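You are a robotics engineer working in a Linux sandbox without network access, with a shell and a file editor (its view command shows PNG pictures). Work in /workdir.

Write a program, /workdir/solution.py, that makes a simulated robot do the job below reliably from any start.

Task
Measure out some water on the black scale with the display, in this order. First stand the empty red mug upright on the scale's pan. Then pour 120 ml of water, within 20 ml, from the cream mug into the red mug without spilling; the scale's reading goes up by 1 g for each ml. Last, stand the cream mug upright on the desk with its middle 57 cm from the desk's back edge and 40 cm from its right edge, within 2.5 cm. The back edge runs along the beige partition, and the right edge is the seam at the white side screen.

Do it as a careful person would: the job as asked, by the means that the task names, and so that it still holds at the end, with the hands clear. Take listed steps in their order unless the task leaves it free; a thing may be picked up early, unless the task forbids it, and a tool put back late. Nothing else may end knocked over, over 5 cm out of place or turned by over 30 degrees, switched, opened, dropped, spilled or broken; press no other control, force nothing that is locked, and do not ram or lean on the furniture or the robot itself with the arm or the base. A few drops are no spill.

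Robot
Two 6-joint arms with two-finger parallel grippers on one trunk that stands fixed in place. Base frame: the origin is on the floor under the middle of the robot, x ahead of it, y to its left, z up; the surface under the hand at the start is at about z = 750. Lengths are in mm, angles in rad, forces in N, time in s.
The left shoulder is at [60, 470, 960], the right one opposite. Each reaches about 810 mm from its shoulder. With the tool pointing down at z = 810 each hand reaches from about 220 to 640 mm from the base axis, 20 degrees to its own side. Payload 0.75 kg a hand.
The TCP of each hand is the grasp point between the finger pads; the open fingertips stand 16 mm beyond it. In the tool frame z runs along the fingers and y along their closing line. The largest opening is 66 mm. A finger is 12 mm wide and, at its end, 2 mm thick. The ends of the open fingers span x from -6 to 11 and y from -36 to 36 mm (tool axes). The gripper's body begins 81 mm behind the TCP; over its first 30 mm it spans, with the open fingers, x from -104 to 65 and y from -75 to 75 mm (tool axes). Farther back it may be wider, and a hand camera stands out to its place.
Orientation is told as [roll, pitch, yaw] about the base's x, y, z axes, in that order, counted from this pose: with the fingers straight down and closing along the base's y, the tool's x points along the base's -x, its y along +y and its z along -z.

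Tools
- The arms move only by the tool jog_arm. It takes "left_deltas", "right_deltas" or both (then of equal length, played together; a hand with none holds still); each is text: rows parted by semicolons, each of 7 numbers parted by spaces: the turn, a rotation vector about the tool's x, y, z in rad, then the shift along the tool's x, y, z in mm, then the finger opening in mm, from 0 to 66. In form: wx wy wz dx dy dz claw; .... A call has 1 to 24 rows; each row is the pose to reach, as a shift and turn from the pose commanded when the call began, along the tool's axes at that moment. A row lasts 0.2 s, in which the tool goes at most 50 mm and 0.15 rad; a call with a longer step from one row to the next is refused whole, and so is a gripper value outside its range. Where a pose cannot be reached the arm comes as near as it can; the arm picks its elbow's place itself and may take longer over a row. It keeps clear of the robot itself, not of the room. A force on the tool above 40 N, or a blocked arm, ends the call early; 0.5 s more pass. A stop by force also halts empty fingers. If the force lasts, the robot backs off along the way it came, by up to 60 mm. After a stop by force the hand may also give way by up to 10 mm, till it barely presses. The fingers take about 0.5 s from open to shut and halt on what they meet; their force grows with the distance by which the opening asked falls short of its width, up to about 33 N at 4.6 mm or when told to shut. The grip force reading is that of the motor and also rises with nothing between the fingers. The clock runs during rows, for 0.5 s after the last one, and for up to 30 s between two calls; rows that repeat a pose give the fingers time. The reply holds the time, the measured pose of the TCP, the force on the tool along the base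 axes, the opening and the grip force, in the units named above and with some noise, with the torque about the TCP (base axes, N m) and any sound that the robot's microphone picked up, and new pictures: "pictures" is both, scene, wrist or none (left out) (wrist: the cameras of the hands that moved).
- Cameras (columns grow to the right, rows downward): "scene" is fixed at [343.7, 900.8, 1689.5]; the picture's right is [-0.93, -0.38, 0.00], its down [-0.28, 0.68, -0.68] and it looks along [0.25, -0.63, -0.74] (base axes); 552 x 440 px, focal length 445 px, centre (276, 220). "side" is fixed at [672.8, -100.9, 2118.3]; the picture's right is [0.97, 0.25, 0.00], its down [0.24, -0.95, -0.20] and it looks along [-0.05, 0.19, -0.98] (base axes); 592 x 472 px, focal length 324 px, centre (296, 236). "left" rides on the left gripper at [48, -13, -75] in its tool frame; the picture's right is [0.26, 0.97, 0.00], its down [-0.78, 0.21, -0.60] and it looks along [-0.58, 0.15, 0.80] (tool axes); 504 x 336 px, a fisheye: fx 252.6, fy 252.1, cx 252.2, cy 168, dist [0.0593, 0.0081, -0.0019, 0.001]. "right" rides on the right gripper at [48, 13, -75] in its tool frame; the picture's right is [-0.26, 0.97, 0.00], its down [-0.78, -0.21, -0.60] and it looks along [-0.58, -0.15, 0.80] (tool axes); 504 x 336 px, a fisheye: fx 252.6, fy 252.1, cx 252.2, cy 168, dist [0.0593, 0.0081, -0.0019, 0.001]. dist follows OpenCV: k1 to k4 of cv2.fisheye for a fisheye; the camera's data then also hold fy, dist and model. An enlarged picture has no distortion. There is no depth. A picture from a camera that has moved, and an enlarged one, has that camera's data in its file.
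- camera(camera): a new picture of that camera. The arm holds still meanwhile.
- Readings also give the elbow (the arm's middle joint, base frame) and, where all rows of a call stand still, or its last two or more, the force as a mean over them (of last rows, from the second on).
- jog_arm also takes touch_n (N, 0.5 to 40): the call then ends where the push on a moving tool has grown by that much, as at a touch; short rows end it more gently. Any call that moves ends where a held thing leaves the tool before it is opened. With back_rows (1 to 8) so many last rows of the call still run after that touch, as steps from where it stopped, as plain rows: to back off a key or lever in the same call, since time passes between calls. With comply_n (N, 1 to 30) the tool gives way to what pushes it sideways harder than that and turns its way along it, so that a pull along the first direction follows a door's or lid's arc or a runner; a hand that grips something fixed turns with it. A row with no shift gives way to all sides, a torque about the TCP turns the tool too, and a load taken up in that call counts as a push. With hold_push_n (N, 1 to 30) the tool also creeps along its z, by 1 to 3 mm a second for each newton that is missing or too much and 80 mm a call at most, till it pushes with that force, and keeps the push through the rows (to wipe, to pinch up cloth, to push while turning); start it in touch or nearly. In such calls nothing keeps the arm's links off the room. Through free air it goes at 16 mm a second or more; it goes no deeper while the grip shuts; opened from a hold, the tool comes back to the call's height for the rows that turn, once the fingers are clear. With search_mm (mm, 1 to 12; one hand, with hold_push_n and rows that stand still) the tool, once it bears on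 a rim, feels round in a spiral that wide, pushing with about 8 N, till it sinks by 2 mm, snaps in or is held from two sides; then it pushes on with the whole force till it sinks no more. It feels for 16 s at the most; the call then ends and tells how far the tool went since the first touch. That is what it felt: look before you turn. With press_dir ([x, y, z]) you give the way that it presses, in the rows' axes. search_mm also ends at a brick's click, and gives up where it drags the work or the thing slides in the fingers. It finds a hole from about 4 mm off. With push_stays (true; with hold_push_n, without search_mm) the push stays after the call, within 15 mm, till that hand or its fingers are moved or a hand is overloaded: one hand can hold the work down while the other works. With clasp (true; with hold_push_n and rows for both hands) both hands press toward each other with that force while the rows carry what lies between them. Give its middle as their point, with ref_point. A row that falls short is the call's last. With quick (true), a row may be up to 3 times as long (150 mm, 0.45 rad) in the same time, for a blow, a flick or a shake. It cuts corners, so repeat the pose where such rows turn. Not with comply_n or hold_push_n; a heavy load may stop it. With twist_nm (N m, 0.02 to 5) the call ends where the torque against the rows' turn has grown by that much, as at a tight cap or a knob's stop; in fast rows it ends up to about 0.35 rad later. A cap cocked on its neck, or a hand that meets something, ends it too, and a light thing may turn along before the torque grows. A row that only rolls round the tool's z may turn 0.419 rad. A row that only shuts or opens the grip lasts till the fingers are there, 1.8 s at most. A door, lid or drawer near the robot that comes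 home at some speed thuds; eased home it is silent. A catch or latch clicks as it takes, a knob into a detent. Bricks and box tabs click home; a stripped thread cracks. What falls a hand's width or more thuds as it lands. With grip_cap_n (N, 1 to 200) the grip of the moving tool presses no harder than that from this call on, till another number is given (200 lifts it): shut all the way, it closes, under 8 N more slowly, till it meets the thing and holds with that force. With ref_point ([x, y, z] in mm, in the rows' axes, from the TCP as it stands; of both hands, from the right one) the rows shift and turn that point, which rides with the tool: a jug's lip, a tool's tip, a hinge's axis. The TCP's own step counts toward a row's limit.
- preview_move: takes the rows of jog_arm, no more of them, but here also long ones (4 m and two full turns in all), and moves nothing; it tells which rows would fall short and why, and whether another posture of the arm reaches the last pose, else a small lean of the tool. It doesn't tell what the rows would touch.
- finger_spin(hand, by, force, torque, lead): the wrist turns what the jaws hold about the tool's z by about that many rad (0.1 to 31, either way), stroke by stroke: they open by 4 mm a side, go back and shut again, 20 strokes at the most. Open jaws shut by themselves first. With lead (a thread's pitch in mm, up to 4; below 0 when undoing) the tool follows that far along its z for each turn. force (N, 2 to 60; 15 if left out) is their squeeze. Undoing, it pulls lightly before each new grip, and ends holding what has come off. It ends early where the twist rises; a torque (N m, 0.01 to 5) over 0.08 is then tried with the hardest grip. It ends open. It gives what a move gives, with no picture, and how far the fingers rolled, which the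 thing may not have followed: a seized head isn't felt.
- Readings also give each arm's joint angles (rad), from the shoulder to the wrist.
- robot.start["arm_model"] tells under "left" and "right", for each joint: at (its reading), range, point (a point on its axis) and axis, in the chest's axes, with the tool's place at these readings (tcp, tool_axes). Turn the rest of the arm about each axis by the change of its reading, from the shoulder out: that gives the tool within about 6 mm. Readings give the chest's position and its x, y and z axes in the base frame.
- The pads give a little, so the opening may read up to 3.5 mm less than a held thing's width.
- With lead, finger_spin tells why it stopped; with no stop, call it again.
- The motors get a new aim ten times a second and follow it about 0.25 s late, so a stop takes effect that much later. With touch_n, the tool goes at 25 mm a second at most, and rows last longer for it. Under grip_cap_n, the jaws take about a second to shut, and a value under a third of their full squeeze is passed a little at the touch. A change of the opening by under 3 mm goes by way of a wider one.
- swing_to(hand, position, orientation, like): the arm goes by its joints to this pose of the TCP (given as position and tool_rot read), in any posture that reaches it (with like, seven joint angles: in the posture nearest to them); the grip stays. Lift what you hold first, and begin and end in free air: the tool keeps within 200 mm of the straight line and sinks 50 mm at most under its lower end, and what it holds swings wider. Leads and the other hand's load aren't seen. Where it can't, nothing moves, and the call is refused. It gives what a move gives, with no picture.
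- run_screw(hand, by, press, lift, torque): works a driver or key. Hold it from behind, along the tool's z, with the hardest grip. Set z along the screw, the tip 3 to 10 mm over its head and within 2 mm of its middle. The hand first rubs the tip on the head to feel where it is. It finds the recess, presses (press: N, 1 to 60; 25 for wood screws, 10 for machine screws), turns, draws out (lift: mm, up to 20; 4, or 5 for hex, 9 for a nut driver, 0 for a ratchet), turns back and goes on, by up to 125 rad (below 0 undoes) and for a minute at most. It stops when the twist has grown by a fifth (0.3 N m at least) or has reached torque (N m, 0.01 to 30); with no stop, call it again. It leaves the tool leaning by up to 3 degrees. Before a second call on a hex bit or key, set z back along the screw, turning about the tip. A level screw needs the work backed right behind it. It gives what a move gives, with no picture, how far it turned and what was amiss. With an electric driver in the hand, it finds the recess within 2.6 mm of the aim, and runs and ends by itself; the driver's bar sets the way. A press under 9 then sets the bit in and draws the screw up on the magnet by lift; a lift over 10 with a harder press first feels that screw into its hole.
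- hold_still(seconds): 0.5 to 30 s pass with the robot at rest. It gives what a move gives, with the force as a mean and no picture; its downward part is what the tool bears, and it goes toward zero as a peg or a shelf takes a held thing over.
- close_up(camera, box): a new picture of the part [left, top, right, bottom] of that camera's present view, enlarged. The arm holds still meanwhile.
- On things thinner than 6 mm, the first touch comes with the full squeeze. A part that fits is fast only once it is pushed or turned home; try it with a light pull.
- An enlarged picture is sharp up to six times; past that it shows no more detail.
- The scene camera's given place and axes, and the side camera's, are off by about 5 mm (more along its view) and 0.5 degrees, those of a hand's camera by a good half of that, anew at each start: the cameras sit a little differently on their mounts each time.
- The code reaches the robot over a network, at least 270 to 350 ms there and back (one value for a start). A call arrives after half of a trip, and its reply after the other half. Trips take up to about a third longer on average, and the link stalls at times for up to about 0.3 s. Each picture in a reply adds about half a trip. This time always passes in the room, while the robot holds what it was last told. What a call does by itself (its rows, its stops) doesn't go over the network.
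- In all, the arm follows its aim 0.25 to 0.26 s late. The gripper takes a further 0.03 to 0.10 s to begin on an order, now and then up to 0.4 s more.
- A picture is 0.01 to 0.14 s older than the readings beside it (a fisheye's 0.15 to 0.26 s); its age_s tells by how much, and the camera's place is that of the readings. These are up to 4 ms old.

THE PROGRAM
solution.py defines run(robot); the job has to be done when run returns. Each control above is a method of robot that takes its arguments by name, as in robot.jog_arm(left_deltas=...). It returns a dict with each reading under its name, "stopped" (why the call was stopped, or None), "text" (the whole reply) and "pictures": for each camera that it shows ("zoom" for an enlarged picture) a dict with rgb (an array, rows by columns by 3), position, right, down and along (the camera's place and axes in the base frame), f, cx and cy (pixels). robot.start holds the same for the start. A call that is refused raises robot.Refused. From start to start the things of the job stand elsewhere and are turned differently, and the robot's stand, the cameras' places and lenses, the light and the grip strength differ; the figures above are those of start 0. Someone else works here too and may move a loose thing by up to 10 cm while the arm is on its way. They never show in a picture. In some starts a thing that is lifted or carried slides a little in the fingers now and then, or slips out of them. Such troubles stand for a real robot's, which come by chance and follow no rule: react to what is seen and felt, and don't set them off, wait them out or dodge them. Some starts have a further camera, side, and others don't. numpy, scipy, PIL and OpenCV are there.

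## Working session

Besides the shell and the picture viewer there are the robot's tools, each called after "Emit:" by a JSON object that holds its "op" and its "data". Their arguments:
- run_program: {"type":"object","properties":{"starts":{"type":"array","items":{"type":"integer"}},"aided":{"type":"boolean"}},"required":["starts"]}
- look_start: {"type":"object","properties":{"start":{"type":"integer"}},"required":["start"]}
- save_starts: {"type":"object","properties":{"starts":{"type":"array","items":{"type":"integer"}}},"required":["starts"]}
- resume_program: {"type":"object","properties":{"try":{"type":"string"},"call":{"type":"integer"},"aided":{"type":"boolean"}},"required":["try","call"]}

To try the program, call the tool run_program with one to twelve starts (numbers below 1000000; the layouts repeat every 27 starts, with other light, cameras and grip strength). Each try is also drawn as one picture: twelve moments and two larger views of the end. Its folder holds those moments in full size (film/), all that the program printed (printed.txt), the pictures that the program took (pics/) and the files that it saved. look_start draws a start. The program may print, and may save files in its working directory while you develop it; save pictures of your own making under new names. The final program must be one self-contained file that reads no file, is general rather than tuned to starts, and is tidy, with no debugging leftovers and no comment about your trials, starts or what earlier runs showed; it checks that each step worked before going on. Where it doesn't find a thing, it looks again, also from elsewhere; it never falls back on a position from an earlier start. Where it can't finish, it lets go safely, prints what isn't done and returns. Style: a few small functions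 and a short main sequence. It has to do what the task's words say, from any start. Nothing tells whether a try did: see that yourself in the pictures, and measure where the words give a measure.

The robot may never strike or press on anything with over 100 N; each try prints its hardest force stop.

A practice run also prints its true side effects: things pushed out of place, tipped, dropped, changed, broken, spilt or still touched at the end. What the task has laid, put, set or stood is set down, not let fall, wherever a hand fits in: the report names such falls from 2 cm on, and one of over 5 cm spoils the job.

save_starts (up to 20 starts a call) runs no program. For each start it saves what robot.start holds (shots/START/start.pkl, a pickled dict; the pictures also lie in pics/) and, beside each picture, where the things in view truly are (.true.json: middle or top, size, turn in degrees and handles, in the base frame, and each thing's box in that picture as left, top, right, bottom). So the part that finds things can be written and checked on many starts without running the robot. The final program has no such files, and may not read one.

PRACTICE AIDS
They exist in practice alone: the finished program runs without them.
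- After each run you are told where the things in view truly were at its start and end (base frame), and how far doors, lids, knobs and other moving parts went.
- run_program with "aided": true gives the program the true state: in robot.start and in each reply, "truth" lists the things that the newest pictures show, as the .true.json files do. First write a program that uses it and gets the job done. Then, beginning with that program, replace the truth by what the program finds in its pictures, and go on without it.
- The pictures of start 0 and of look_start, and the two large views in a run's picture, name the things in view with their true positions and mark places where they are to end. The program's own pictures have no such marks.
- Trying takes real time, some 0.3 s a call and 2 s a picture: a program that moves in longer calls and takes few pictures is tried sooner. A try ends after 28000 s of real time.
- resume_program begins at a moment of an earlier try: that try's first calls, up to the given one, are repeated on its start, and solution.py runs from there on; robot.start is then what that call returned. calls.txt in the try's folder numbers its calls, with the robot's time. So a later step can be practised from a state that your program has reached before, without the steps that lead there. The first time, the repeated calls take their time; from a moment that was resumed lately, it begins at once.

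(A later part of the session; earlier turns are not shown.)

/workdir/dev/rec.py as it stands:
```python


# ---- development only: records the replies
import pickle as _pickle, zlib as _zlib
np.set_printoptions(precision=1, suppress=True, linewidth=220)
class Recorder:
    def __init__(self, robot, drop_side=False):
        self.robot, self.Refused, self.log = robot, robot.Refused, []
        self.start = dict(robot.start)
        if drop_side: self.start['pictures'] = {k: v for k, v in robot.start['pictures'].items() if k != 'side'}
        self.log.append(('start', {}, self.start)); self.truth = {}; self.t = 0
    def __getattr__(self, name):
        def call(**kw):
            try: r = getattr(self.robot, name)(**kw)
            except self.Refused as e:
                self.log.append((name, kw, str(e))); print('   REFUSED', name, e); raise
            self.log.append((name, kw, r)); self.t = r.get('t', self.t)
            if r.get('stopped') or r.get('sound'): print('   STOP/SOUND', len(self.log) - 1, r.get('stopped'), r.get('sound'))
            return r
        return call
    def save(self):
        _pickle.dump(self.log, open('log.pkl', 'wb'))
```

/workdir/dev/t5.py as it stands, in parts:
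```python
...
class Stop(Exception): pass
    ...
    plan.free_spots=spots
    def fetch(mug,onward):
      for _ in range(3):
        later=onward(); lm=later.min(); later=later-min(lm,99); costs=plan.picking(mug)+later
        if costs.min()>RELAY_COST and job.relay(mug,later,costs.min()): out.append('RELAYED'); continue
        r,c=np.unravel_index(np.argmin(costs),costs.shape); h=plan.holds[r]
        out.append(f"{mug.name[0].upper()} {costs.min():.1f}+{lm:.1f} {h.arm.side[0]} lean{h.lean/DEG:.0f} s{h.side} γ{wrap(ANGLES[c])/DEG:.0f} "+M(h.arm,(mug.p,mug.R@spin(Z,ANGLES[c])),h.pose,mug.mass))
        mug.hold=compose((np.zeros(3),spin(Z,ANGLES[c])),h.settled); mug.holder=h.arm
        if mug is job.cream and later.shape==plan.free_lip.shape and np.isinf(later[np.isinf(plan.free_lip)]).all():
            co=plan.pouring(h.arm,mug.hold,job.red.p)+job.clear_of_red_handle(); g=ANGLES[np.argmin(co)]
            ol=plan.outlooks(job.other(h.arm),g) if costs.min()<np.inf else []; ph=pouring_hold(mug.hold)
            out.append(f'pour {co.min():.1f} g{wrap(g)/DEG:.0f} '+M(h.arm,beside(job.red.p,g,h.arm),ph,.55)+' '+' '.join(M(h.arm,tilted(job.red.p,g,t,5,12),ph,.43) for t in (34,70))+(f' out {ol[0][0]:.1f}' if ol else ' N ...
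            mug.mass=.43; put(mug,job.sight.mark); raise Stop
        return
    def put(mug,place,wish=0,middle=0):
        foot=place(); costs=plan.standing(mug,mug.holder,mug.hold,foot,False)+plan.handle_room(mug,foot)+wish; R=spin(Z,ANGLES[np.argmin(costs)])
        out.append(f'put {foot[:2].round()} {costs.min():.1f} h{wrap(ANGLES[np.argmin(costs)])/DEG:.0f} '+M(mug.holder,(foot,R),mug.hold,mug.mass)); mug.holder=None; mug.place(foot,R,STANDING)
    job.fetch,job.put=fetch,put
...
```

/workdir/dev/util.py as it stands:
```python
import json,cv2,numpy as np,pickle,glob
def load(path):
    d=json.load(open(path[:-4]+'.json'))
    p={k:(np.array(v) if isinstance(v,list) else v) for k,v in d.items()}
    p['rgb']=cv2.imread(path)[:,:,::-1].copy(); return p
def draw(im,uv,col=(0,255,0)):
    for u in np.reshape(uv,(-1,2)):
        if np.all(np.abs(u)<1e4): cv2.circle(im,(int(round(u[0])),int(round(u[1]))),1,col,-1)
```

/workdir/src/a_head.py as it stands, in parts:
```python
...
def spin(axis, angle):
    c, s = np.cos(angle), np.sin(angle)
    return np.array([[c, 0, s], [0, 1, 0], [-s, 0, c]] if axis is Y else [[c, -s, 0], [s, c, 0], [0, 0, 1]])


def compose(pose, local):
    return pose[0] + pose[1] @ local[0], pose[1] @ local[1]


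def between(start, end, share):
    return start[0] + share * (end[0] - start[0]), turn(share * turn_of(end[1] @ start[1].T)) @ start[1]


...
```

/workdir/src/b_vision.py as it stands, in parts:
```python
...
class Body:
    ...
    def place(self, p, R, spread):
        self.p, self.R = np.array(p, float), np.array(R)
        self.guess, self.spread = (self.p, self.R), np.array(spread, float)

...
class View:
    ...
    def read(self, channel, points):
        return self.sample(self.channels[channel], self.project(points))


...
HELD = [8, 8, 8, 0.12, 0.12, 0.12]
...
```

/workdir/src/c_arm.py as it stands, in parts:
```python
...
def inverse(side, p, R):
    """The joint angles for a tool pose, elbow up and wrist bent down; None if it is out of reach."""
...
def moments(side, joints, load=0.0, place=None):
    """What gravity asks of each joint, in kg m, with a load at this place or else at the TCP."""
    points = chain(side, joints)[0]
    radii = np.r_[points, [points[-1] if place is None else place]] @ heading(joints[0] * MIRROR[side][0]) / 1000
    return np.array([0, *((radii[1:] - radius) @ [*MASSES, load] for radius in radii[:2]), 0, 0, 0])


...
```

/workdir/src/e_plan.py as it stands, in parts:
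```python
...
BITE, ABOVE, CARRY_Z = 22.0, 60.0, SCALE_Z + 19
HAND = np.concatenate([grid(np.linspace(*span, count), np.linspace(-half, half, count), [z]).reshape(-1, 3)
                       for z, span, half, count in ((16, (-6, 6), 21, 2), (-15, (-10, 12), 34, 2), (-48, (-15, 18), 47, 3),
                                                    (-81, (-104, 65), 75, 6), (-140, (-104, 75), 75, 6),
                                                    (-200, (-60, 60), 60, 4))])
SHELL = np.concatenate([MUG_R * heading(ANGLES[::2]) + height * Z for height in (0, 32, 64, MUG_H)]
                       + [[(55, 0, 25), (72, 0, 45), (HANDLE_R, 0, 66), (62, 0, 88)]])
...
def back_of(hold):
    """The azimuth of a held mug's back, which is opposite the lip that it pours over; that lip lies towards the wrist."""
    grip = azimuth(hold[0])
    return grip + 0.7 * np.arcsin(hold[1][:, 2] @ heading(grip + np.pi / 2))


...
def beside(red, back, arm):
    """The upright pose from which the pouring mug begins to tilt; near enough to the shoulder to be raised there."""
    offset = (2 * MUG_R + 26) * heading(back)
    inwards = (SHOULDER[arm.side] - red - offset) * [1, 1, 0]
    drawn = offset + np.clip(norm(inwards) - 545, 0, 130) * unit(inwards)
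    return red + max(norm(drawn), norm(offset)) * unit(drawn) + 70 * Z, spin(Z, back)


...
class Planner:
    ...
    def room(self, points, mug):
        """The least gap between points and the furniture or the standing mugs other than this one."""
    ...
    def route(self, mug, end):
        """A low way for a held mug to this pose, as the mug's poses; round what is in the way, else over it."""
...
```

```bash
cd /workdir/dev; python - <<'E'
import re
s=open('t5.py').read()
s=s.replace("""            mug.mass=.43; put(mug,job.sight.mark); raise Stop""","""            bp,bR=beside(job.red.p,g,h.arm); rt(mug,(np.r_[bp[:2],CARRY_Z],bR@spin(Z,-back_of(mug.hold)))); mug.place(bp,bR@spin(Z,-back_of(mug.hold)),HELD)
            mug.mass=.43; put(mug,job.sight.mark); raise Stop""")
s=s.replace("""    def fetch(mug,onward):""","""    def rt(mug,end):
        mug.ride=lambda:None; mug.holder.load=mug.mass
        if mug.p[2]<CARRY_Z: mug.place(np.r_[mug.p[:2],CARRY_Z],mug.R,HELD)
        way=plan.route(mug,end); ps=[between(a,b,x) for a,b in zip([(mug.p,mug.R),*way],way) for x in np.linspace(0,1,8)]
        js=[inverse(mug.holder.side,*compose(p,mug.hold)) for p in ps]
        if any(j is None for j in js): out.append('route UNREACHED'); return
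        e=[j[2] for j in js]; m=[moments(mug.holder.side,j,mug.mass)[1] for j in js]
        g=[plan.room(np.r_[p+SHELL@R.T,compose((p,R),mug.hold)[0]+HAND@compose((p,R),mug.hold)[1].T],mug) for p,R in ps]
        out.append(f"~{'HIGH' if way[0][0][2]>800 else ''}{'sw' if len(way)>3 else ''} e{min(e):.2f} M{max(m):.2f} g{min(g):.0f}~")
    def fetch(mug,onward):""")
s=s.replace("""        out.append(f'put {foot[:2].round()}""","""        rt(mug,(np.r_[foot[:2],CARRY_Z],R))
        out.append(f'put {foot[:2].round()}""")
open('t5.py','w').write(s)
E
(python t5.py $(seq 0 13) > /tmp/base_a.txt 2>&1 &  python t5.py $(seq 14 26) > /tmp/base_b.txt 2>&1; wait); cat /tmp/base_a.txt /tmp/base_b.txt | sed -E 's/ M[0-9.]+\/e[0-9.]+//g; s/ γ-?[0-9]+//g; s/ out [0-9.]+//'
```

```text
0 R 2.4+3.1 l lean45 s-1 | ~ e0.97 M1.27 g132~ | put [651. 146.] 3.2 h20 | C 2.7+2.5 r lean38 s1 | ~ e1.24 M1.33 g98~ | put [403.  -7.] 0.1 h-90 | RELAYED | C 2.4+8.9 l lean45 s-1 | pour 5.1 g-90 | ~ e1.44 M1.27 g31~ | ~ e1.00 M1.35 g31~ | put [551.  14.] 2.8 h-50 4s
1 R 2.1+0.6 l lean38 s-1 | ~ e1.10 M1.22 g111~ | put [574.  86.] 1.3 h70 | C 0.6+2.5 r lean30 s1 | ~ e1.32 M1.28 g104~ | put [396. -14.] 0.0 h-90 | RELAYED | C 2.4+6.0 l lean45 s-1 | pour 1.5 g-100 | ~ e1.44 M1.23 g34~ | ~ e0.97 M1.36 g34~ | put [481. -56.] 3.3 h-60 4s
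2 R 2.4+2.4 l lean45 s-1 | ~ e1.02 M1.26 g105~ | put [593.  67.] 2.4 h110 | C 0.1+2.4 r lean15 s1 | ~ e1.32 M1.23 g91~ | put [375. -35.] 0.0 h-120 | RELAYED | C 2.4+8.6 l lean45 s-1 | pour 4.1 g-100 | ~ e1.43 M1.25 g34~ | ~ e0.97 M1.36 g34~ | put [481. -56.] 3.3 h-90 4s
3 R 0.3+0.0 l lean0 s1 | ~ e1.81 M0.84 g18~ | put [429. 370.] 0.2 h-180 | C 0.0+0.2 l lean0 s-1 | pour 0.2 g-80 | ~ e1.56 M1.08 g26~ | ~ e1.48 M1.02 g26~ | put [330. 200.] 0.0 h-70 2s
4 R 0.2+0.0 l lean15 s1 | ~ e1.39 M1.06 g97~ | put [537. 320.] 0.1 h-180 | C 1.9+0.2 l lean30 s-1 | pour 0.1 g-80 | ~ e1.15 M1.34 g27~ | ~ e1.39 M1.15 g27~ | put [430. 150.] 0.1 h-30 1s
5 R 0.0+0.0 l lean0 s-1 | ~ e1.86 M0.81 g39~ | put [398. 390.] 0.0 h160 | C 0.0+0.0 l lean0 s-1 | pour 0.0 g-90 | ~ e1.36 M1.17 g26~ | ~ e1.73 M0.93 g26~ | put [330. 150.] 0.0 h-60 2s
6 R 0.0+0.0 l lean0 s-1 | ~ e1.45 M1.01 g86~ | put [415. 320.] 0.0 h120 | C 2.3+0.0 l lean30 s-1 | pour 0.2 g-90 | ~ e1.14 M1.34 g26~ | ~ e1.78 M0.97 g26~ | put [380. 150.] 0.1 h-30 2s
7 R 0.1+0.0 l lean0 s1 | ~ e1.74 M0.87 g76~ | put [367. 320.] 0.1 h170 | C 0.9+0.1 l lean30 s-1 | pour 0.3 g-90 | ~ e1.31 M1.26 g26~ | ~ e1.89 M0.90 g26~ | put [330. 150.] 0.1 h-20 2s
8 R 0.0+0.0 l lean0 s-1 | ~ e1.82 M0.83 g43~ | put [372. 320.] 0.0 h130 | C 0.0+0.1 l lean15 s-1 | pour 0.1 g-80 | ~ e1.35 M1.21 g26~ | ~ e1.72 M0.98 g26~ | put [380. 150.] 0.0 h-50 2s
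9 R 2.6+1.0 l lean38 s1 | ~ e1.02 M1.24 g39~ | put [581.  78.] 2.3 h160 | C 0.0+2.4 r lean15 s1 | ~ e1.39 M1.20 g91~ | put [375. -35.] 0.0 h-120 | RELAYED | C 2.4+6.7 l lean45 s-1 | pour 2.3 g-100 | ~ e1.43 M1.24 g12~ | ~ e0.97 M1.36 g12~ | put [481. -56.] 3.3 h-90 4s
10 R 0.0+0.0 l lean0 s-1 | ~ e1.67 M0.91 g63~ | put [451. 320.] 0.0 h140 | C 0.1+0.0 l lean15 s-1 | pour 0.0 g-80 | ~ e1.27 M1.25 g26~ | ~ e1.47 M1.07 g26~ | put [330. 150.] 0.0 h-50 2s
11 R 0.0+0.0 l lean0 s1 | ~ e1.73 M0.88 g18~ | put [453. 320.] 0.0 h160 | C 0.0+0.0 l lean0 s-1 | pour 0.0 g-100 | ~ e1.39 M1.15 g26~ | ~ e1.44 M1.04 g26~ | put [330. 150.] 0.0 h-60 2s
12 R 0.0+0.0 l lean0 s-1 | ~ e1.34 M1.05 g73~ | put [547. 320.] 0.0 h100 | C 4.6+0.1 l lean38 s-1 | pour 0.2 g-90 | ~ e1.11 M1.38 g26~ | ~ e1.58 M1.09 g26~ | put [430. 150.] 0.1 h-20 1s
13 R 0.1+0.0 l lean0 s1 | ~ e1.72 M0.88 g68~ | put [395. 320.] 0.1 h10 | C 0.1+0.1 l lean15 s-1 | pour 0.1 g-90 | ~ e1.32 M1.22 g26~ | ~ e1.72 M0.98 g26~ | put [380. 150.] 0.0 h-50 2s
14 R 0.0+0.0 l lean0 s-1 | ~ e1.98 M0.74 g40~ | put [322. 370.] 0.0 h160 | C 0.1+0.1 l lean15 s-1 | pour 0.2 g-80 | ~ e1.37 M1.20 g26~ | ~ e1.98 M0.82 g26~ | put [330. 200.] 0.0 h-40 2s
15 R 0.0+0.0 l lean0 s1 | ~ e2.02 M0.72 g20~ | put [357. 370.] 0.0 h20 | C 0.2+0.1 l lean15 s-1 | pour 0.1 g-80 | ~ e1.24 M1.26 g26~ | ~ e1.94 M0.82 g26~ | put [330. 200.] 0.0 h-40 2s
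16 R 2.5+2.2 l lean45 s1 | ~ e1.04 M1.26 g148~ | put [592.  68.] 2.2 h0 | C 0.0+2.4 r lean15 s1 | ~ e1.39 M1.20 g91~ | put [375. -35.] 0.0 h-110 | RELAYED | C 2.4+8.4 l lean45 s-1 | pour 3.9 g-100 | ~ e1.43 M1.25 g34~ | ~ e0.97 M1.36 g34~ | put [481. -56.] 3.3 h-80 4s
17 R 0.1+0.0 l lean0 s1 | ~ e2.10 M0.67 g11~ | put [364. 320.] 0.0 h20 | C 0.6+0.1 l lean15 s-1 | pour 0.1 g-80 | ~ e1.19 M1.28 g26~ | ~ e1.78 M0.90 g26~ | put [330. 150.] 0.0 h-40 2s
18 R 0.0+0.0 l lean0 s1 | ~ e2.13 M0.65 g18~ | put [350. 370.] 0.0 h170 | C 1.0+0.0 l lean30 s-1 | pour 0.2 g-90 | ~ e1.28 M1.28 g26~ | ~ e2.07 M0.80 g26~ | put [330. 200.] 0.2 h-20 2s
19 R 0.2+0.0 l lean0 s1 | ~ e1.88 M0.80 g60~ | put [385. 320.] 0.1 h170 | C 7.2+0.1 l lean45 s-1 | pour 0.6 g-90 | ~ e1.11 M1.39 g27~ | ~ e1.81 M0.97 g27~ | put [380. 150.] 0.2 h-20 2s
20 R 0.0+0.0 l lean0 s-1 | ~ e1.57 M0.95 g34~ | put [442. 320.] 0.0 h100 | C 0.1+0.0 l lean15 s-1 | pour 0.0 g-90 | ~ e1.38 M1.20 g26~ | ~ e1.61 M1.00 g26~ | put [330. 150.] 0.0 h-50 2s
21 R 0.0+0.0 l lean0 s-1 | ~ e1.75 M0.87 g72~ | put [389. 320.] 0.0 h150 | C 3.3+0.1 l lean38 s-1 | pour 0.4 g-90 | ~ e1.19 M1.34 g26~ | ~ e1.84 M0.95 g26~ | put [380. 150.] 0.1 h-30 2s
22 R 0.0+0.0 l lean0 s-1 | ~ e1.62 M0.93 g51~ | put [400. 320.] 0.0 h20 | C 3.6+0.1 l lean38 s-1 | pour 0.4 g-90 | ~ e1.16 M1.35 g26~ | ~ e1.84 M0.95 g26~ | put [380. 150.] 0.1 h-30 2s
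23 R 0.0+0.0 l lean0 s-1 | ~ e1.79 M0.85 g44~ | put [377. 320.] 0.0 h120 | C 0.4+0.1 l lean15 s-1 | pour 0.1 g-80 | ~ e1.21 M1.27 g26~ | ~ e1.72 M0.98 g26~ | put [380. 150.] 0.0 h-40 2s
24 R 0.0+0.0 l lean0 s1 | ~ e1.74 M0.87 g58~ | put [436. 320.] 0.0 h170 | C 0.1+0.0 l lean15 s-1 | pour 0.1 g-90 | ~ e1.39 M1.20 g26~ | ~ e1.63 M0.99 g26~ | put [330. 150.] 0.0 h-50 2s
25 R 0.0+0.0 l lean0 s1 | ~ e1.78 M0.85 g17~ | put [447. 320.] 0.0 h0 | C 0.0+0.0 l lean0 s-1 | pour 0.0 g-100 | ~ e1.36 M1.17 g26~ | ~ e1.47 M1.03 g26~ | put [330. 150.] 0.0 h-70 2s
26 R 0.0+0.0 l lean0 s1 | ~ e1.92 M0.78 g56~ | put [398. 383.] 0.0 h20 | C 1.5+0.0 l lean30 s-1 | pour 0.2 g-80 | ~ e1.21 M1.32 g26~ | ~ e1.89 M0.90 g26~ | put [330. 150.] 0.1 h-30 2s
```

```bash
cd /workdir; cut -c1-260 runs/031_start78/trace.txt | sed -n '1,200p' | grep -n 'look\|TAKE\|SET\|route' | head -20; grep -n "def find_handle" -A28 src/b_vision.py
```

```text
1:[  6 t=    9] look sc si | scale sc [12  9  0]| red mug sc [15  4  0] h3| cream mug sc [17  5  0] h-0
2:[ 11 t=   18] look sc si le | scale lescsi [4 8 0]| red mug lesisc [3 7 1] h-2| cream mug lescsi [4 6 1] h-0 | play l [ 0.  0. -0. -0. -0.  0.]
3:[ 17 t=   29] look sc si le | scale sclesi [10  7  0]| red mug lesisc [8 5 1] h-2| cream mug scsile [9 5 1] h-0 | play l [-0.  -0.  -0.1 -0.2 -0.2  0. ]
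4:[ 23 t=   40] look sc si le | scale sisc [11  6  0]| red mug sisc [8 5 1] h-2| cream mug scsi [11  4  0] h-0 | play l [0. 0. 0. 0. 0. 0.]
7:[ 29 t=   53] look sc si ri | scale scsiri [10  6  0]| red mug risisc [9 4 1] h3| cream mug risisc [10  4  0] h-0 | play r [-0.  0.  0.  0. -0.  0.]
8:[ 34 t=   62] look sc si ri | scale scrisi [9 6 0]| red mug risisc [8 5 1] h3| cream mug siscri [9 5 1] h-0 | play r [-0.  -0.  -0.   0.1 -0.1  0.2]
9:[ 41 t=   70] look sc si ri | scale scsi [10  7  0]| red mug riscsi [9 5 1] h3| cream mug riscsi [9 5 0] h-0 | play r [-0.  -0.  -0.  -0.1 -0.1  0. ]
13:[ 44 t=   77] look sc si | scale scsi [9 7 0]| red mug scsi [8 6 0] h-2| cream mug scsi [9 5 0] h-0
14:[ 50 t=   90] look sc si le | scale sclesi [10  6  0]| red mug siscle [9 4 0] h3| cream mug scsi [9 4 0] h-0 | play l [ 0.   0.2  0.2 -0.2  0.2  0.1]
15:[ 50 t=   90] TAKE red left [323.4 185.3 823. ] lean 0 facing -20 grip-handle -131
18:[ 58 t=  102] look sc si le | scale lescsi [9 7 0]| red mug scsile [8 2 2] h8 tilt 1.3/1 hold r39 bite22 lean-0 roll1 gap 4.0 raw 21| cream mug lescsi [9 5 0] h-0 | play l [ 0.  -0.   0.3 -0.2 -0.1  0.3]
19:[ 58 t=  102] route [[301, 149, 787], [445, 327, 787], [445, 327, 787]]
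20:[ 63 t=  111] look sc si le | scale scsi [9 7 0]| red mug scsile [6 4 1] h8 tilt 1.1/1 hold r39 bite24 lean-0 roll1 gap 3.8 raw 23| cream mug scsi [9 4 0] h-0 | play l [ 0.2  0.1 -0.  -0.6 -0.2  0.1]
21:[ 63 t=  111] SET red mug [445.1 327.  767.6] handle 170
23:[ 73 t=  129] look sc si le | scale scsi [9 7 0]| red mug silesc [ 8 -3  0] h28| cream mug scsi [9 4 0] h-0 | play l [ 0.   0.1  0.  -0.2 -0.2  0. ]
24:[ 75 t=  129] look sc si | scale scsi [9 7 0]| red mug sisc [ 16 -15   0] h73| cream mug scsi [9 4 0] h-0
25:[ 82 t=  144] look sc si le | scale scsi [10  6  0]| red mug scsi [8 8 0] h-2| cream mug lesc [6 4 0] h-5 | play l [ 0.1  0.1  0.1  0.2  0.1 -0. ]
26:[ 82 t=  144] TAKE cream left [407.6  39.2 822.5] lean 15 facing -70 grip-handle 106
29:[ 90 t=  157] look sc si le | scale scsi [10  6 -1]| red mug scsi [7 6 0] h3| cream mug scsile [ 6  4 -2] h-6 tilt 2.6/2 hold r39 bite21 lean-13 roll-0 gap 5.6 raw 19 | play l [ 0.1  0.1  0.3  0.   0.  -0.3]
30:[ 90 t=  157] route [[373, 33, 787], [572, 150, 787], [537, 379, 787], [537, 379, 787]]
248:    def find_handle(self, views):
249-        """Turns the mug about its axis to where the pictures show its handle, or at least leave room for it."""
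250-        angles = np.arange(72) * 5 * DEG
251-        bow = np.array([(50, 84), (58, 83), (66, 77), (71, 66), (70, 54), (64, 41), (55, 30), (48, 24)])
252-        points = self.at(heading(angles)[:, None] * bow[:, :1] + bow[:, 1:] * Z)
253-        body = self.at((heading(angles)[:, None] * (MUG_R + 2) + np.outer([0, MUG_H], Z)).reshape(-1, 3))
254-        scores = np.zeros(len(angles))
255-        for view in views:
256-            telling = np.ones(view.channels[0].shape, np.uint8)
257-            hull = cv2.convexHull(np.clip(view.project(body), -5000, 5000).round().astype(np.int32))
258-            cv2.fillConvexPoly(telling, hull, 0)
259-            tint = self.tint(view)
260-            evidence = np.where(tint > 0, 1.5 * tint - 0.5, -0.5 * (view.channels[LIGHT] > 0.5)) * telling
261-            scores += np.nan_to_num(view.sample(evidence.astype(np.float32), view.project(points))).mean(1)
262-        scores = gaussian_filter1d(scores, 1, mode='wrap')
263-        self.place(self.p, self.R @ turn(Z * angles[np.argmax(scores)]), self.spread)
264-        return scores.max() - scores[np.abs(wrap(angles - angles[np.argmax(scores)])) > 50 * DEG].max()
265-
266-
267-def rectangle(half, margin, count):
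268-    """Points on a rectangle's sides, short of its corners, with their tangents and outward directions."""
269-    spread = np.linspace(-1, 1, count)[:, None]
270-    sides = [(sign * half[i] * out + spread * (half[1 - i] - margin) * along, along, sign * out)
271-             for i, (out, along) in enumerate(((X, Y), (Y, X))) for sign in (-1, 1)]
272-    return [np.concatenate([np.broadcast_to(side[k], (count, 3)) for side in sides]) for k in range(3)]
273-
274-
275-GLYPHS = """
276-....+++.... ....+++.... ...++++.... ...++++.... ......+++.. ..+++++++.. ....+++.... .+++++++++. ...++++.... ...++++....
```

```bash
cd /workdir/dev; cat > /tmp/q.py <<'E'
import sys; sys.path.insert(0,'/workdir/dev')
from replay import *
log=pickle.load(open('/workdir/runs/031_start78/log.pkl','rb'))
ims=[]
for i in range(68,77):
    n,kw,r=log[i]; print(i,n,kw if n!='jog_arm' else '')
    if isinstance(r,dict) and r.get('pictures'):
        for k,p in r['pictures'].items(): ims.append(cv2.resize(p['rgb'][:,:,::-1],(500,400)))
while len(ims)%3: ims.append(ims[0]*0)
cv2.imwrite('/tmp/q.png',np.vstack([np.hstack(ims[i:i+3]) for i in range(0,len(ims),3)]))
E
python /tmp/q.py; cd ..; sed -n '165,247p' src/b_vision.py
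```

```text
68 jog_arm 
69 jog_arm 
70 close_up {'camera': 'scene', 'box': [178, 129, 414, 290]}
71 close_up {'camera': 'side', 'box': [142, 167, 359, 338]}
72 hold_still {'seconds': 0.5}
73 camera {'camera': 'left'}
74 close_up {'camera': 'scene', 'box': [178, 129, 414, 290]}
75 close_up {'camera': 'side', 'box': [142, 167, 359, 338]}
76 jog_arm 

STANDING = [80, 80, 0.3, 0.002, 0.002, 0.002]
LYING = [80, 80, 0.3, 0.002, 0.002, 0.5]
HELD = [8, 8, 8, 0.12, 0.12, 0.12]
LOOSE = [2, 2, 2, 0.01, 0.01, 0.01]
EXACT = [0.3, 0.3, 0.3, 0.0003, 0.0003, 0.0003]


class Mug(Body):
    """Its place is the middle of its foot; its z runs up its axis and its x towards the handle."""

    def __init__(self, name, mass):
        super().__init__(Z * DESK_Z, np.eye(3), STANDING)
        self.name, self.is_red, self.mass, self.holder, self.hold = name, 'red' in name, mass, None, None

    def note_hold(self, arm):
        """Notes the pose of the tool that holds it, in its own axes."""
        p, R = arm.pose()
        self.holder, self.hold = arm, ((p - self.p) @ self.R, self.R.T @ R)

    def stand(self, foot, R):
        self.holder = None
        self.place(foot, R, STANDING)

    def ride(self):
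        p, R = self.holder.pose()
        self.place(p - R @ self.hold[1].T @ self.hold[0], R @ self.hold[1].T, HELD)

    def tint(self, view):
        """How much each pixel looks like this mug's glaze, from 0 to 1."""
        light, yellow, red = view.channels
        if self.is_red:
            return np.clip((red - 0.08) / 0.15, 0, 1) * (yellow < 0.3 * red + 0.05)
        return np.clip((yellow - 0.04) / 0.08, 0, 1) * (red < 0.6 * yellow + 0.03) * (light > 0.45)

    def curves(self, eye):
        local = (eye - self.p) @ self.R
        facing, half = azimuth(local), np.arccos(min(MUG_R / norm(local[:2]), 0.99))
        near = facing + np.linspace(-half, half, 22)[1:-1]
        far = facing + np.linspace(half, 2 * np.pi - half, 26)[1:-1]
        glaze = (RED, STEP, 0.08) if self.is_red else (YELLOW, STEP, 0.04)
        middle, top = self.at(Z * MUG_H / 2), self.at(Z * MUG_H)

        def arc(angles, radius, height):
            return self.at(radius * heading(angles) + height * Z), heading(angles + np.pi / 2) @ self.R.T

        sides = MUG_R * heading(facing + np.array([[half], [-half]])) + np.linspace(10, MUG_H - 6, 12)[:, None] * Z
        found = [(self.at(sides.reshape(-1, 3)), self.R[:, 2], middle, *glaze),
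                 (*arc(near if local[2] > 0 else far, MUG_R - 1, 1.0), middle, *glaze)]
        if self.holder and norm(local) < 200 and local[2] < MUG_H + 35:
            found[1] = (*arc(near, WALL_R - 0.7, MUG_H), middle, LIGHT, STEP, 0.08)
        if local[2] < MUG_H + 0.02 * norm(local):
            return found + [(*arc(near, MUG_R - 0.5, MUG_H - 0.5), middle, *glaze)]
        if self.is_red:
            return found + [(*arc(near, WALL_R, MUG_H), top, RED, STEP, -0.08),
                            (*arc(far, WALL_R - 0.8, MUG_H - 0.5), top, LIGHT, RIDGE, 0.04)]
        return found + [(*arc(np.r_[near, far], WALL_R, MUG_H - 0.5), top, LIGHT, RIDGE, 0.03),
                        (*arc(far[::2], MUG_R - 0.5, MUG_H - 0.5), middle, *glaze)]

    def slips(self):
        """The mug's pose, and the ones that it would have if it had swung or slid in the fingers."""
        pinch, axis = self.at(self.hold[0]), self.R @ self.hold[1][:, 1]
        return [(pinch + R @ (self.p - slide * self.R[:, 2] - pinch), R @ self.R)
                for R in turn(np.outer([0, -11, 11], axis) * DEG) for slide in (0, 11, 24)]

    def candidates(self, view, feet):
        """The few of these places at which an upright mug best explains the picture's colours."""
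        towards = view.mount.p - feet
        facing = azimuth(towards)[:, None]
        half = np.arccos(np.minimum(MUG_R / norm(towards[:, :2]), 0.99))[:, None]
        spots = [(a, 0) for a in (-0.7, -0.35, 0, 0.35, 0.7)] + [(a, h) for a in (-1, 1) for h in (0.2, 0.5, 0.8)]
        spots += [(a, 1) for a in ((-0.6, -0.3, 0, 0.3, 0.6) if self.is_red else (-1.7, -1.35, 1.35, 1.7, 2))]
        angles, heights = np.array(spots).T
        outwards = heading(facing + half * angles)
        rim = feet[:, None] + MUG_R * outwards + heights[:, None] * MUG_H * Z
        across = outwards + np.outer((heights == 1) * 1.0 - (heights == 0), Z)
        if self.is_red:
            across[:, heights == 1] -= 2 * outwards[:, heights == 1]
        tint = self.tint(view).astype(np.float32)
        inside, outside = (view.sample(tint, view.project(rim + k * across)) for k in (-5, 5))
        scores = np.nan_to_num(inside - outside).mean(1)
        return [(foot, np.eye(3)) for foot in feet[peaks(scores, feet, 3, 30)]]
```

View /tmp/q.png

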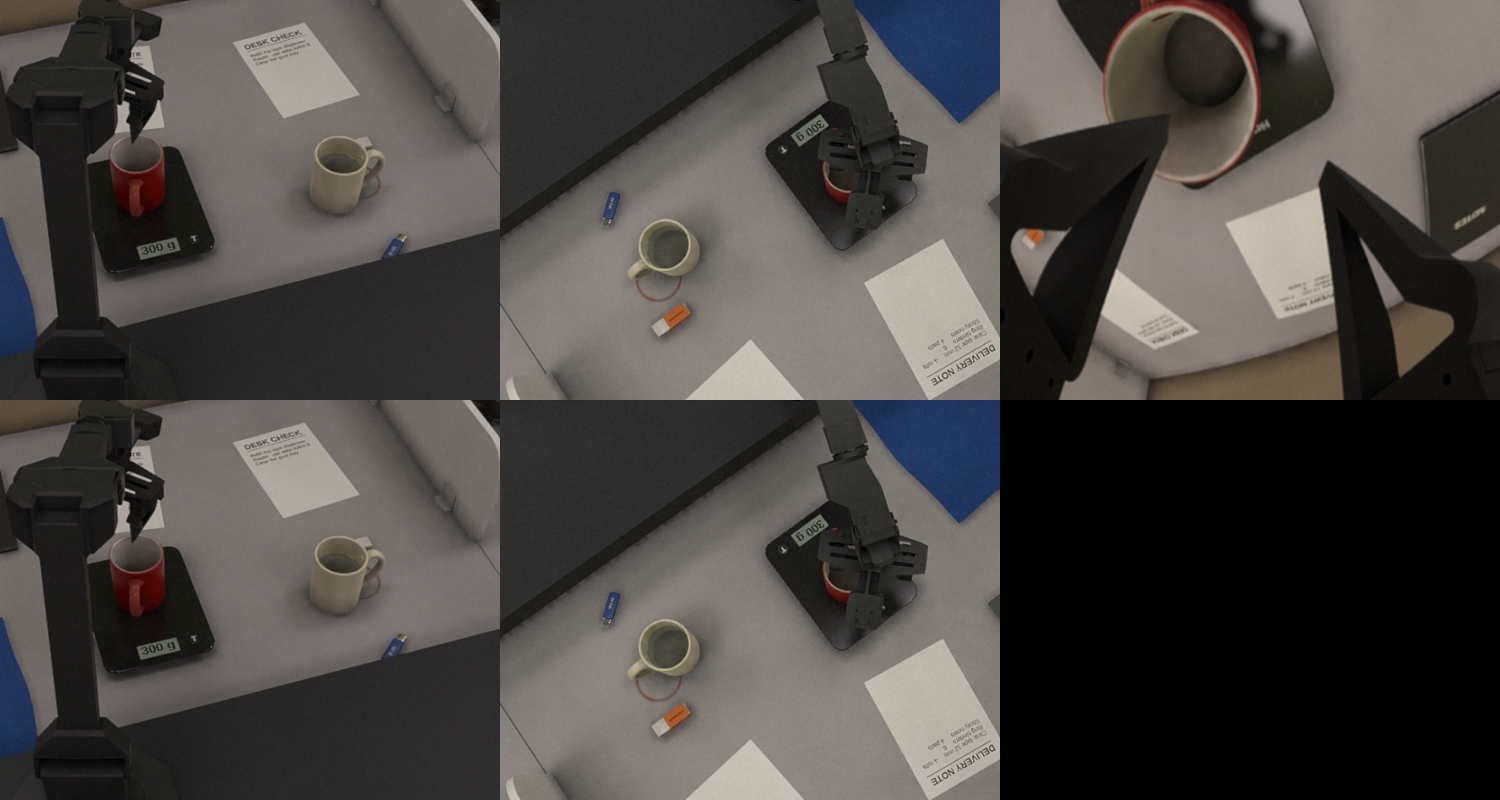

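```bash
cd /workdir; python - <<'E'
import glob,re
for d in sorted(glob.glob('runs/029*')+glob.glob('runs/03[01]*')):
    out=[]
    for l in open(d+'/trace.txt'):
        if ' look ' not in l: continue
        for part in l.split('|')[2:4]:
            m=re.search(r' h(-?\d+)',part)
            if m and abs(int(m.group(1)))>15 and 'hold' not in part: out.append(f"{l[1:4]}:{part.split()[0][0]}{m.group(1)}")
    print(d[5:],*out)
E
cat dev/rp.py; cat dev/heldset.py | head -40
```

```text
029_start10
029_start12
029_start13
029_start15   6:c-30 120:r-155 127:r-155 140:r-155 147:r-155
029_start17 112:r-156
029_start3
029_start7
029_start8
030_start11
030_start14  82:r60
030_start18
030_start19
030_start20
030_start21
030_start23
030_start4
030_start5
030_start9
031_start4
031_start54
031_start55
031_start56
031_start60
031_start63
031_start66
031_start70
031_start76
031_start78  73:r28  75:r73
031_start79
031_start80
"""Replays a whole run: python rp.py RUN [look indices...] -> overlays of those looks"""
import sys,pickle,os; sys.path.insert(0,'/workdir/dev')
from util import draw
from mont import mont
import glob
src=''.join(open(f).read() for f in sorted(glob.glob(os.environ.get('SRC','/workdir/src')+'/[a-g]_*.py')))
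run_dir='/workdir/runs/'+sys.argv[1]
os.chdir('/workdir/tmp')
exec(compile(src+open('/workdir/dev/rec.py').read()+open('/workdir/dev/trace.py').read(),'sol','exec'))
class Done(BaseException): pass
class Replay:
    class Refused(Exception): pass
        s.all=pickle.load(open(path,'rb')); s.start=dict(s.all[0][2]); s.i=0; s.last=s.start; s.t=0
    @property
    def log(s): return s.all[:s.i+1]
    def step(s):
        s.i+=1
        if s.i>=len(s.all): raise Done
        n,kw,r=s.all[s.i]
        if isinstance(r,dict) and 'left_joint angles' in r: s.last=r; s.t=r['t']
        return n,kw,r
    def skip_to(s,names,camera=None):
        while True:
            n,kw,r=s.step()
            if n in names and (camera is None or kw['camera']==camera): return r
    def camera(s,camera): return s.skip_to(['camera'],camera)
    def close_up(s,camera,box): return s.skip_to(['close_up'],camera)
    def hold_still(s,seconds): return s.skip_to(['hold_still'])
    def jog_arm(s,**kw):
        if s.i+1<len(s.all) and s.all[s.i+1][0]=='jog_arm': return s.step()[2]
        return dict(s.last,stopped=None)
    def swing_to(s,**kw):
        if s.i+1<len(s.all) and s.all[s.i+1][0]=='swing_to':
            r=s.step()[2]
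            if isinstance(r,str): raise s.Refused(r)
            return r
        return s.last
def overlay(v,ths):
    im=v.picture['rgb'][:,:,::-1].copy()
    for t in ths:
        for c in t.curves(v.mount.p): draw(im,v.project(c[0]))
    for a in _J['job'].arms:
        p,R=a.pose()
        for y in (-a.gap/2,a.gap/2): draw(im,v.project(p+np.array([[-6,y,16],[6,y,16],[0,y,0]])@R.T),(0,0,255))
    return im
def _follow(self,path,rest=2,learn=0.5): self.joints=np.array(path[-1])-self.offsets-self.play
def _grip(self,opening): self.opening=opening; self.gap=4.5 if opening==0 else opening
Arm.follow,Arm.grip=_follow,_grip
ims=[]
want=[int(a) for a in sys.argv[2:]]
def aft(s,views,*a,**k):
    if _J['robot'].i in want:
        ims.extend(overlay(v,s.things) for v in views)
        print(_J['robot'].i,'errors',*[f'{k} {s.errors[v][:3].round(1)} {(s.errors[v][3:]/DEG).round(1)}' for k,v in PART.items() if k in('scene','side','left','right')],[a.offsets/DEG for a in s.arms.values()])
        if _J['robot'].i==want[-1]: raise Done
_wrap(Sight,'look',aft)
if __name__=='__main__':
    robot=_J['robot']=Replay(run_dir+'/log.pkl')
    try: _run(robot)
    except Done: pass
    if ims: mont(ims,'/workdir/tmp/m.png',min(len(ims),int(os.environ.get('COLS',3))),int(os.environ.get('W',620)),int(int(os.environ.get('W',620))*0.75),1.3)
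"""Exact replay of a run with its own solution.py; saves each hold's start state and looks."""
import sys,pickle,os,copy
name=sys.argv[1]; d='/workdir/runs/'+name
os.makedirs('/workdir/tmp/x'+name,exist_ok=True); os.chdir('/workdir/tmp/x'+name)
exec(compile(open(d+'/solution.py').read(),'sol','exec'))
class Done(BaseException): pass
class Exact:
    class Refused(Exception): pass
    def __init__(s,path): s.all=pickle.load(open(path,'rb')); s.start=dict(s.all[0][2]); s.i=0; s.t=0
    @property
    def log(s): return s.all[:s.i+1]
    def __getattr__(s,name):
        def call(**kw):
            s.i+=1
            if s.i>=len(s.all): raise Done
            n,k,r=s.all[s.i]
            if n!=name: print('DIVERGED at',s.i,n,name); raise Done
            if isinstance(r,str): raise s.Refused(r)
            s.t=r.get('t',s.t); return r
        return call
H=[]
_lift=Job.lift
def lift(job,mug,p,R):
    s=job.sight
    H.append(dict(mug=mug.name,side=mug.holder.side,errors=s.errors.copy(),cov=s.covariance.copy(),white=dict(s.white),fixed=list(s.fixed),
        poses=[(t.p,t.R) for t in s.things],hold=mug.hold,looks=[]))
    return _lift(job,mug,p,R)
Job.lift=lift
_look=Sight.look
def look(s,*arms,**k):
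    held=s.held(); e=dict(i=robot.i,arms=[a.side for a in arms],state={n:(a.joints.copy(),a.load,a.gap,bool(np.any(a.play))) for n,a in s.arms.items()})
    r=_look(s,*arms,**k)
    if held and H: e['j']=robot.i; e['truth']=_truth(); H[-1]['looks'].append(e)
    return r
Sight.look=look
robot=_J['robot']=Exact(d+'/log.pkl')
try: _run(robot)
except Done: pass
for h in H:
    for e in h['looks']: e['replies']=[r for n,k,r in robot.all[e['i']+1:e['j']+1]]
```

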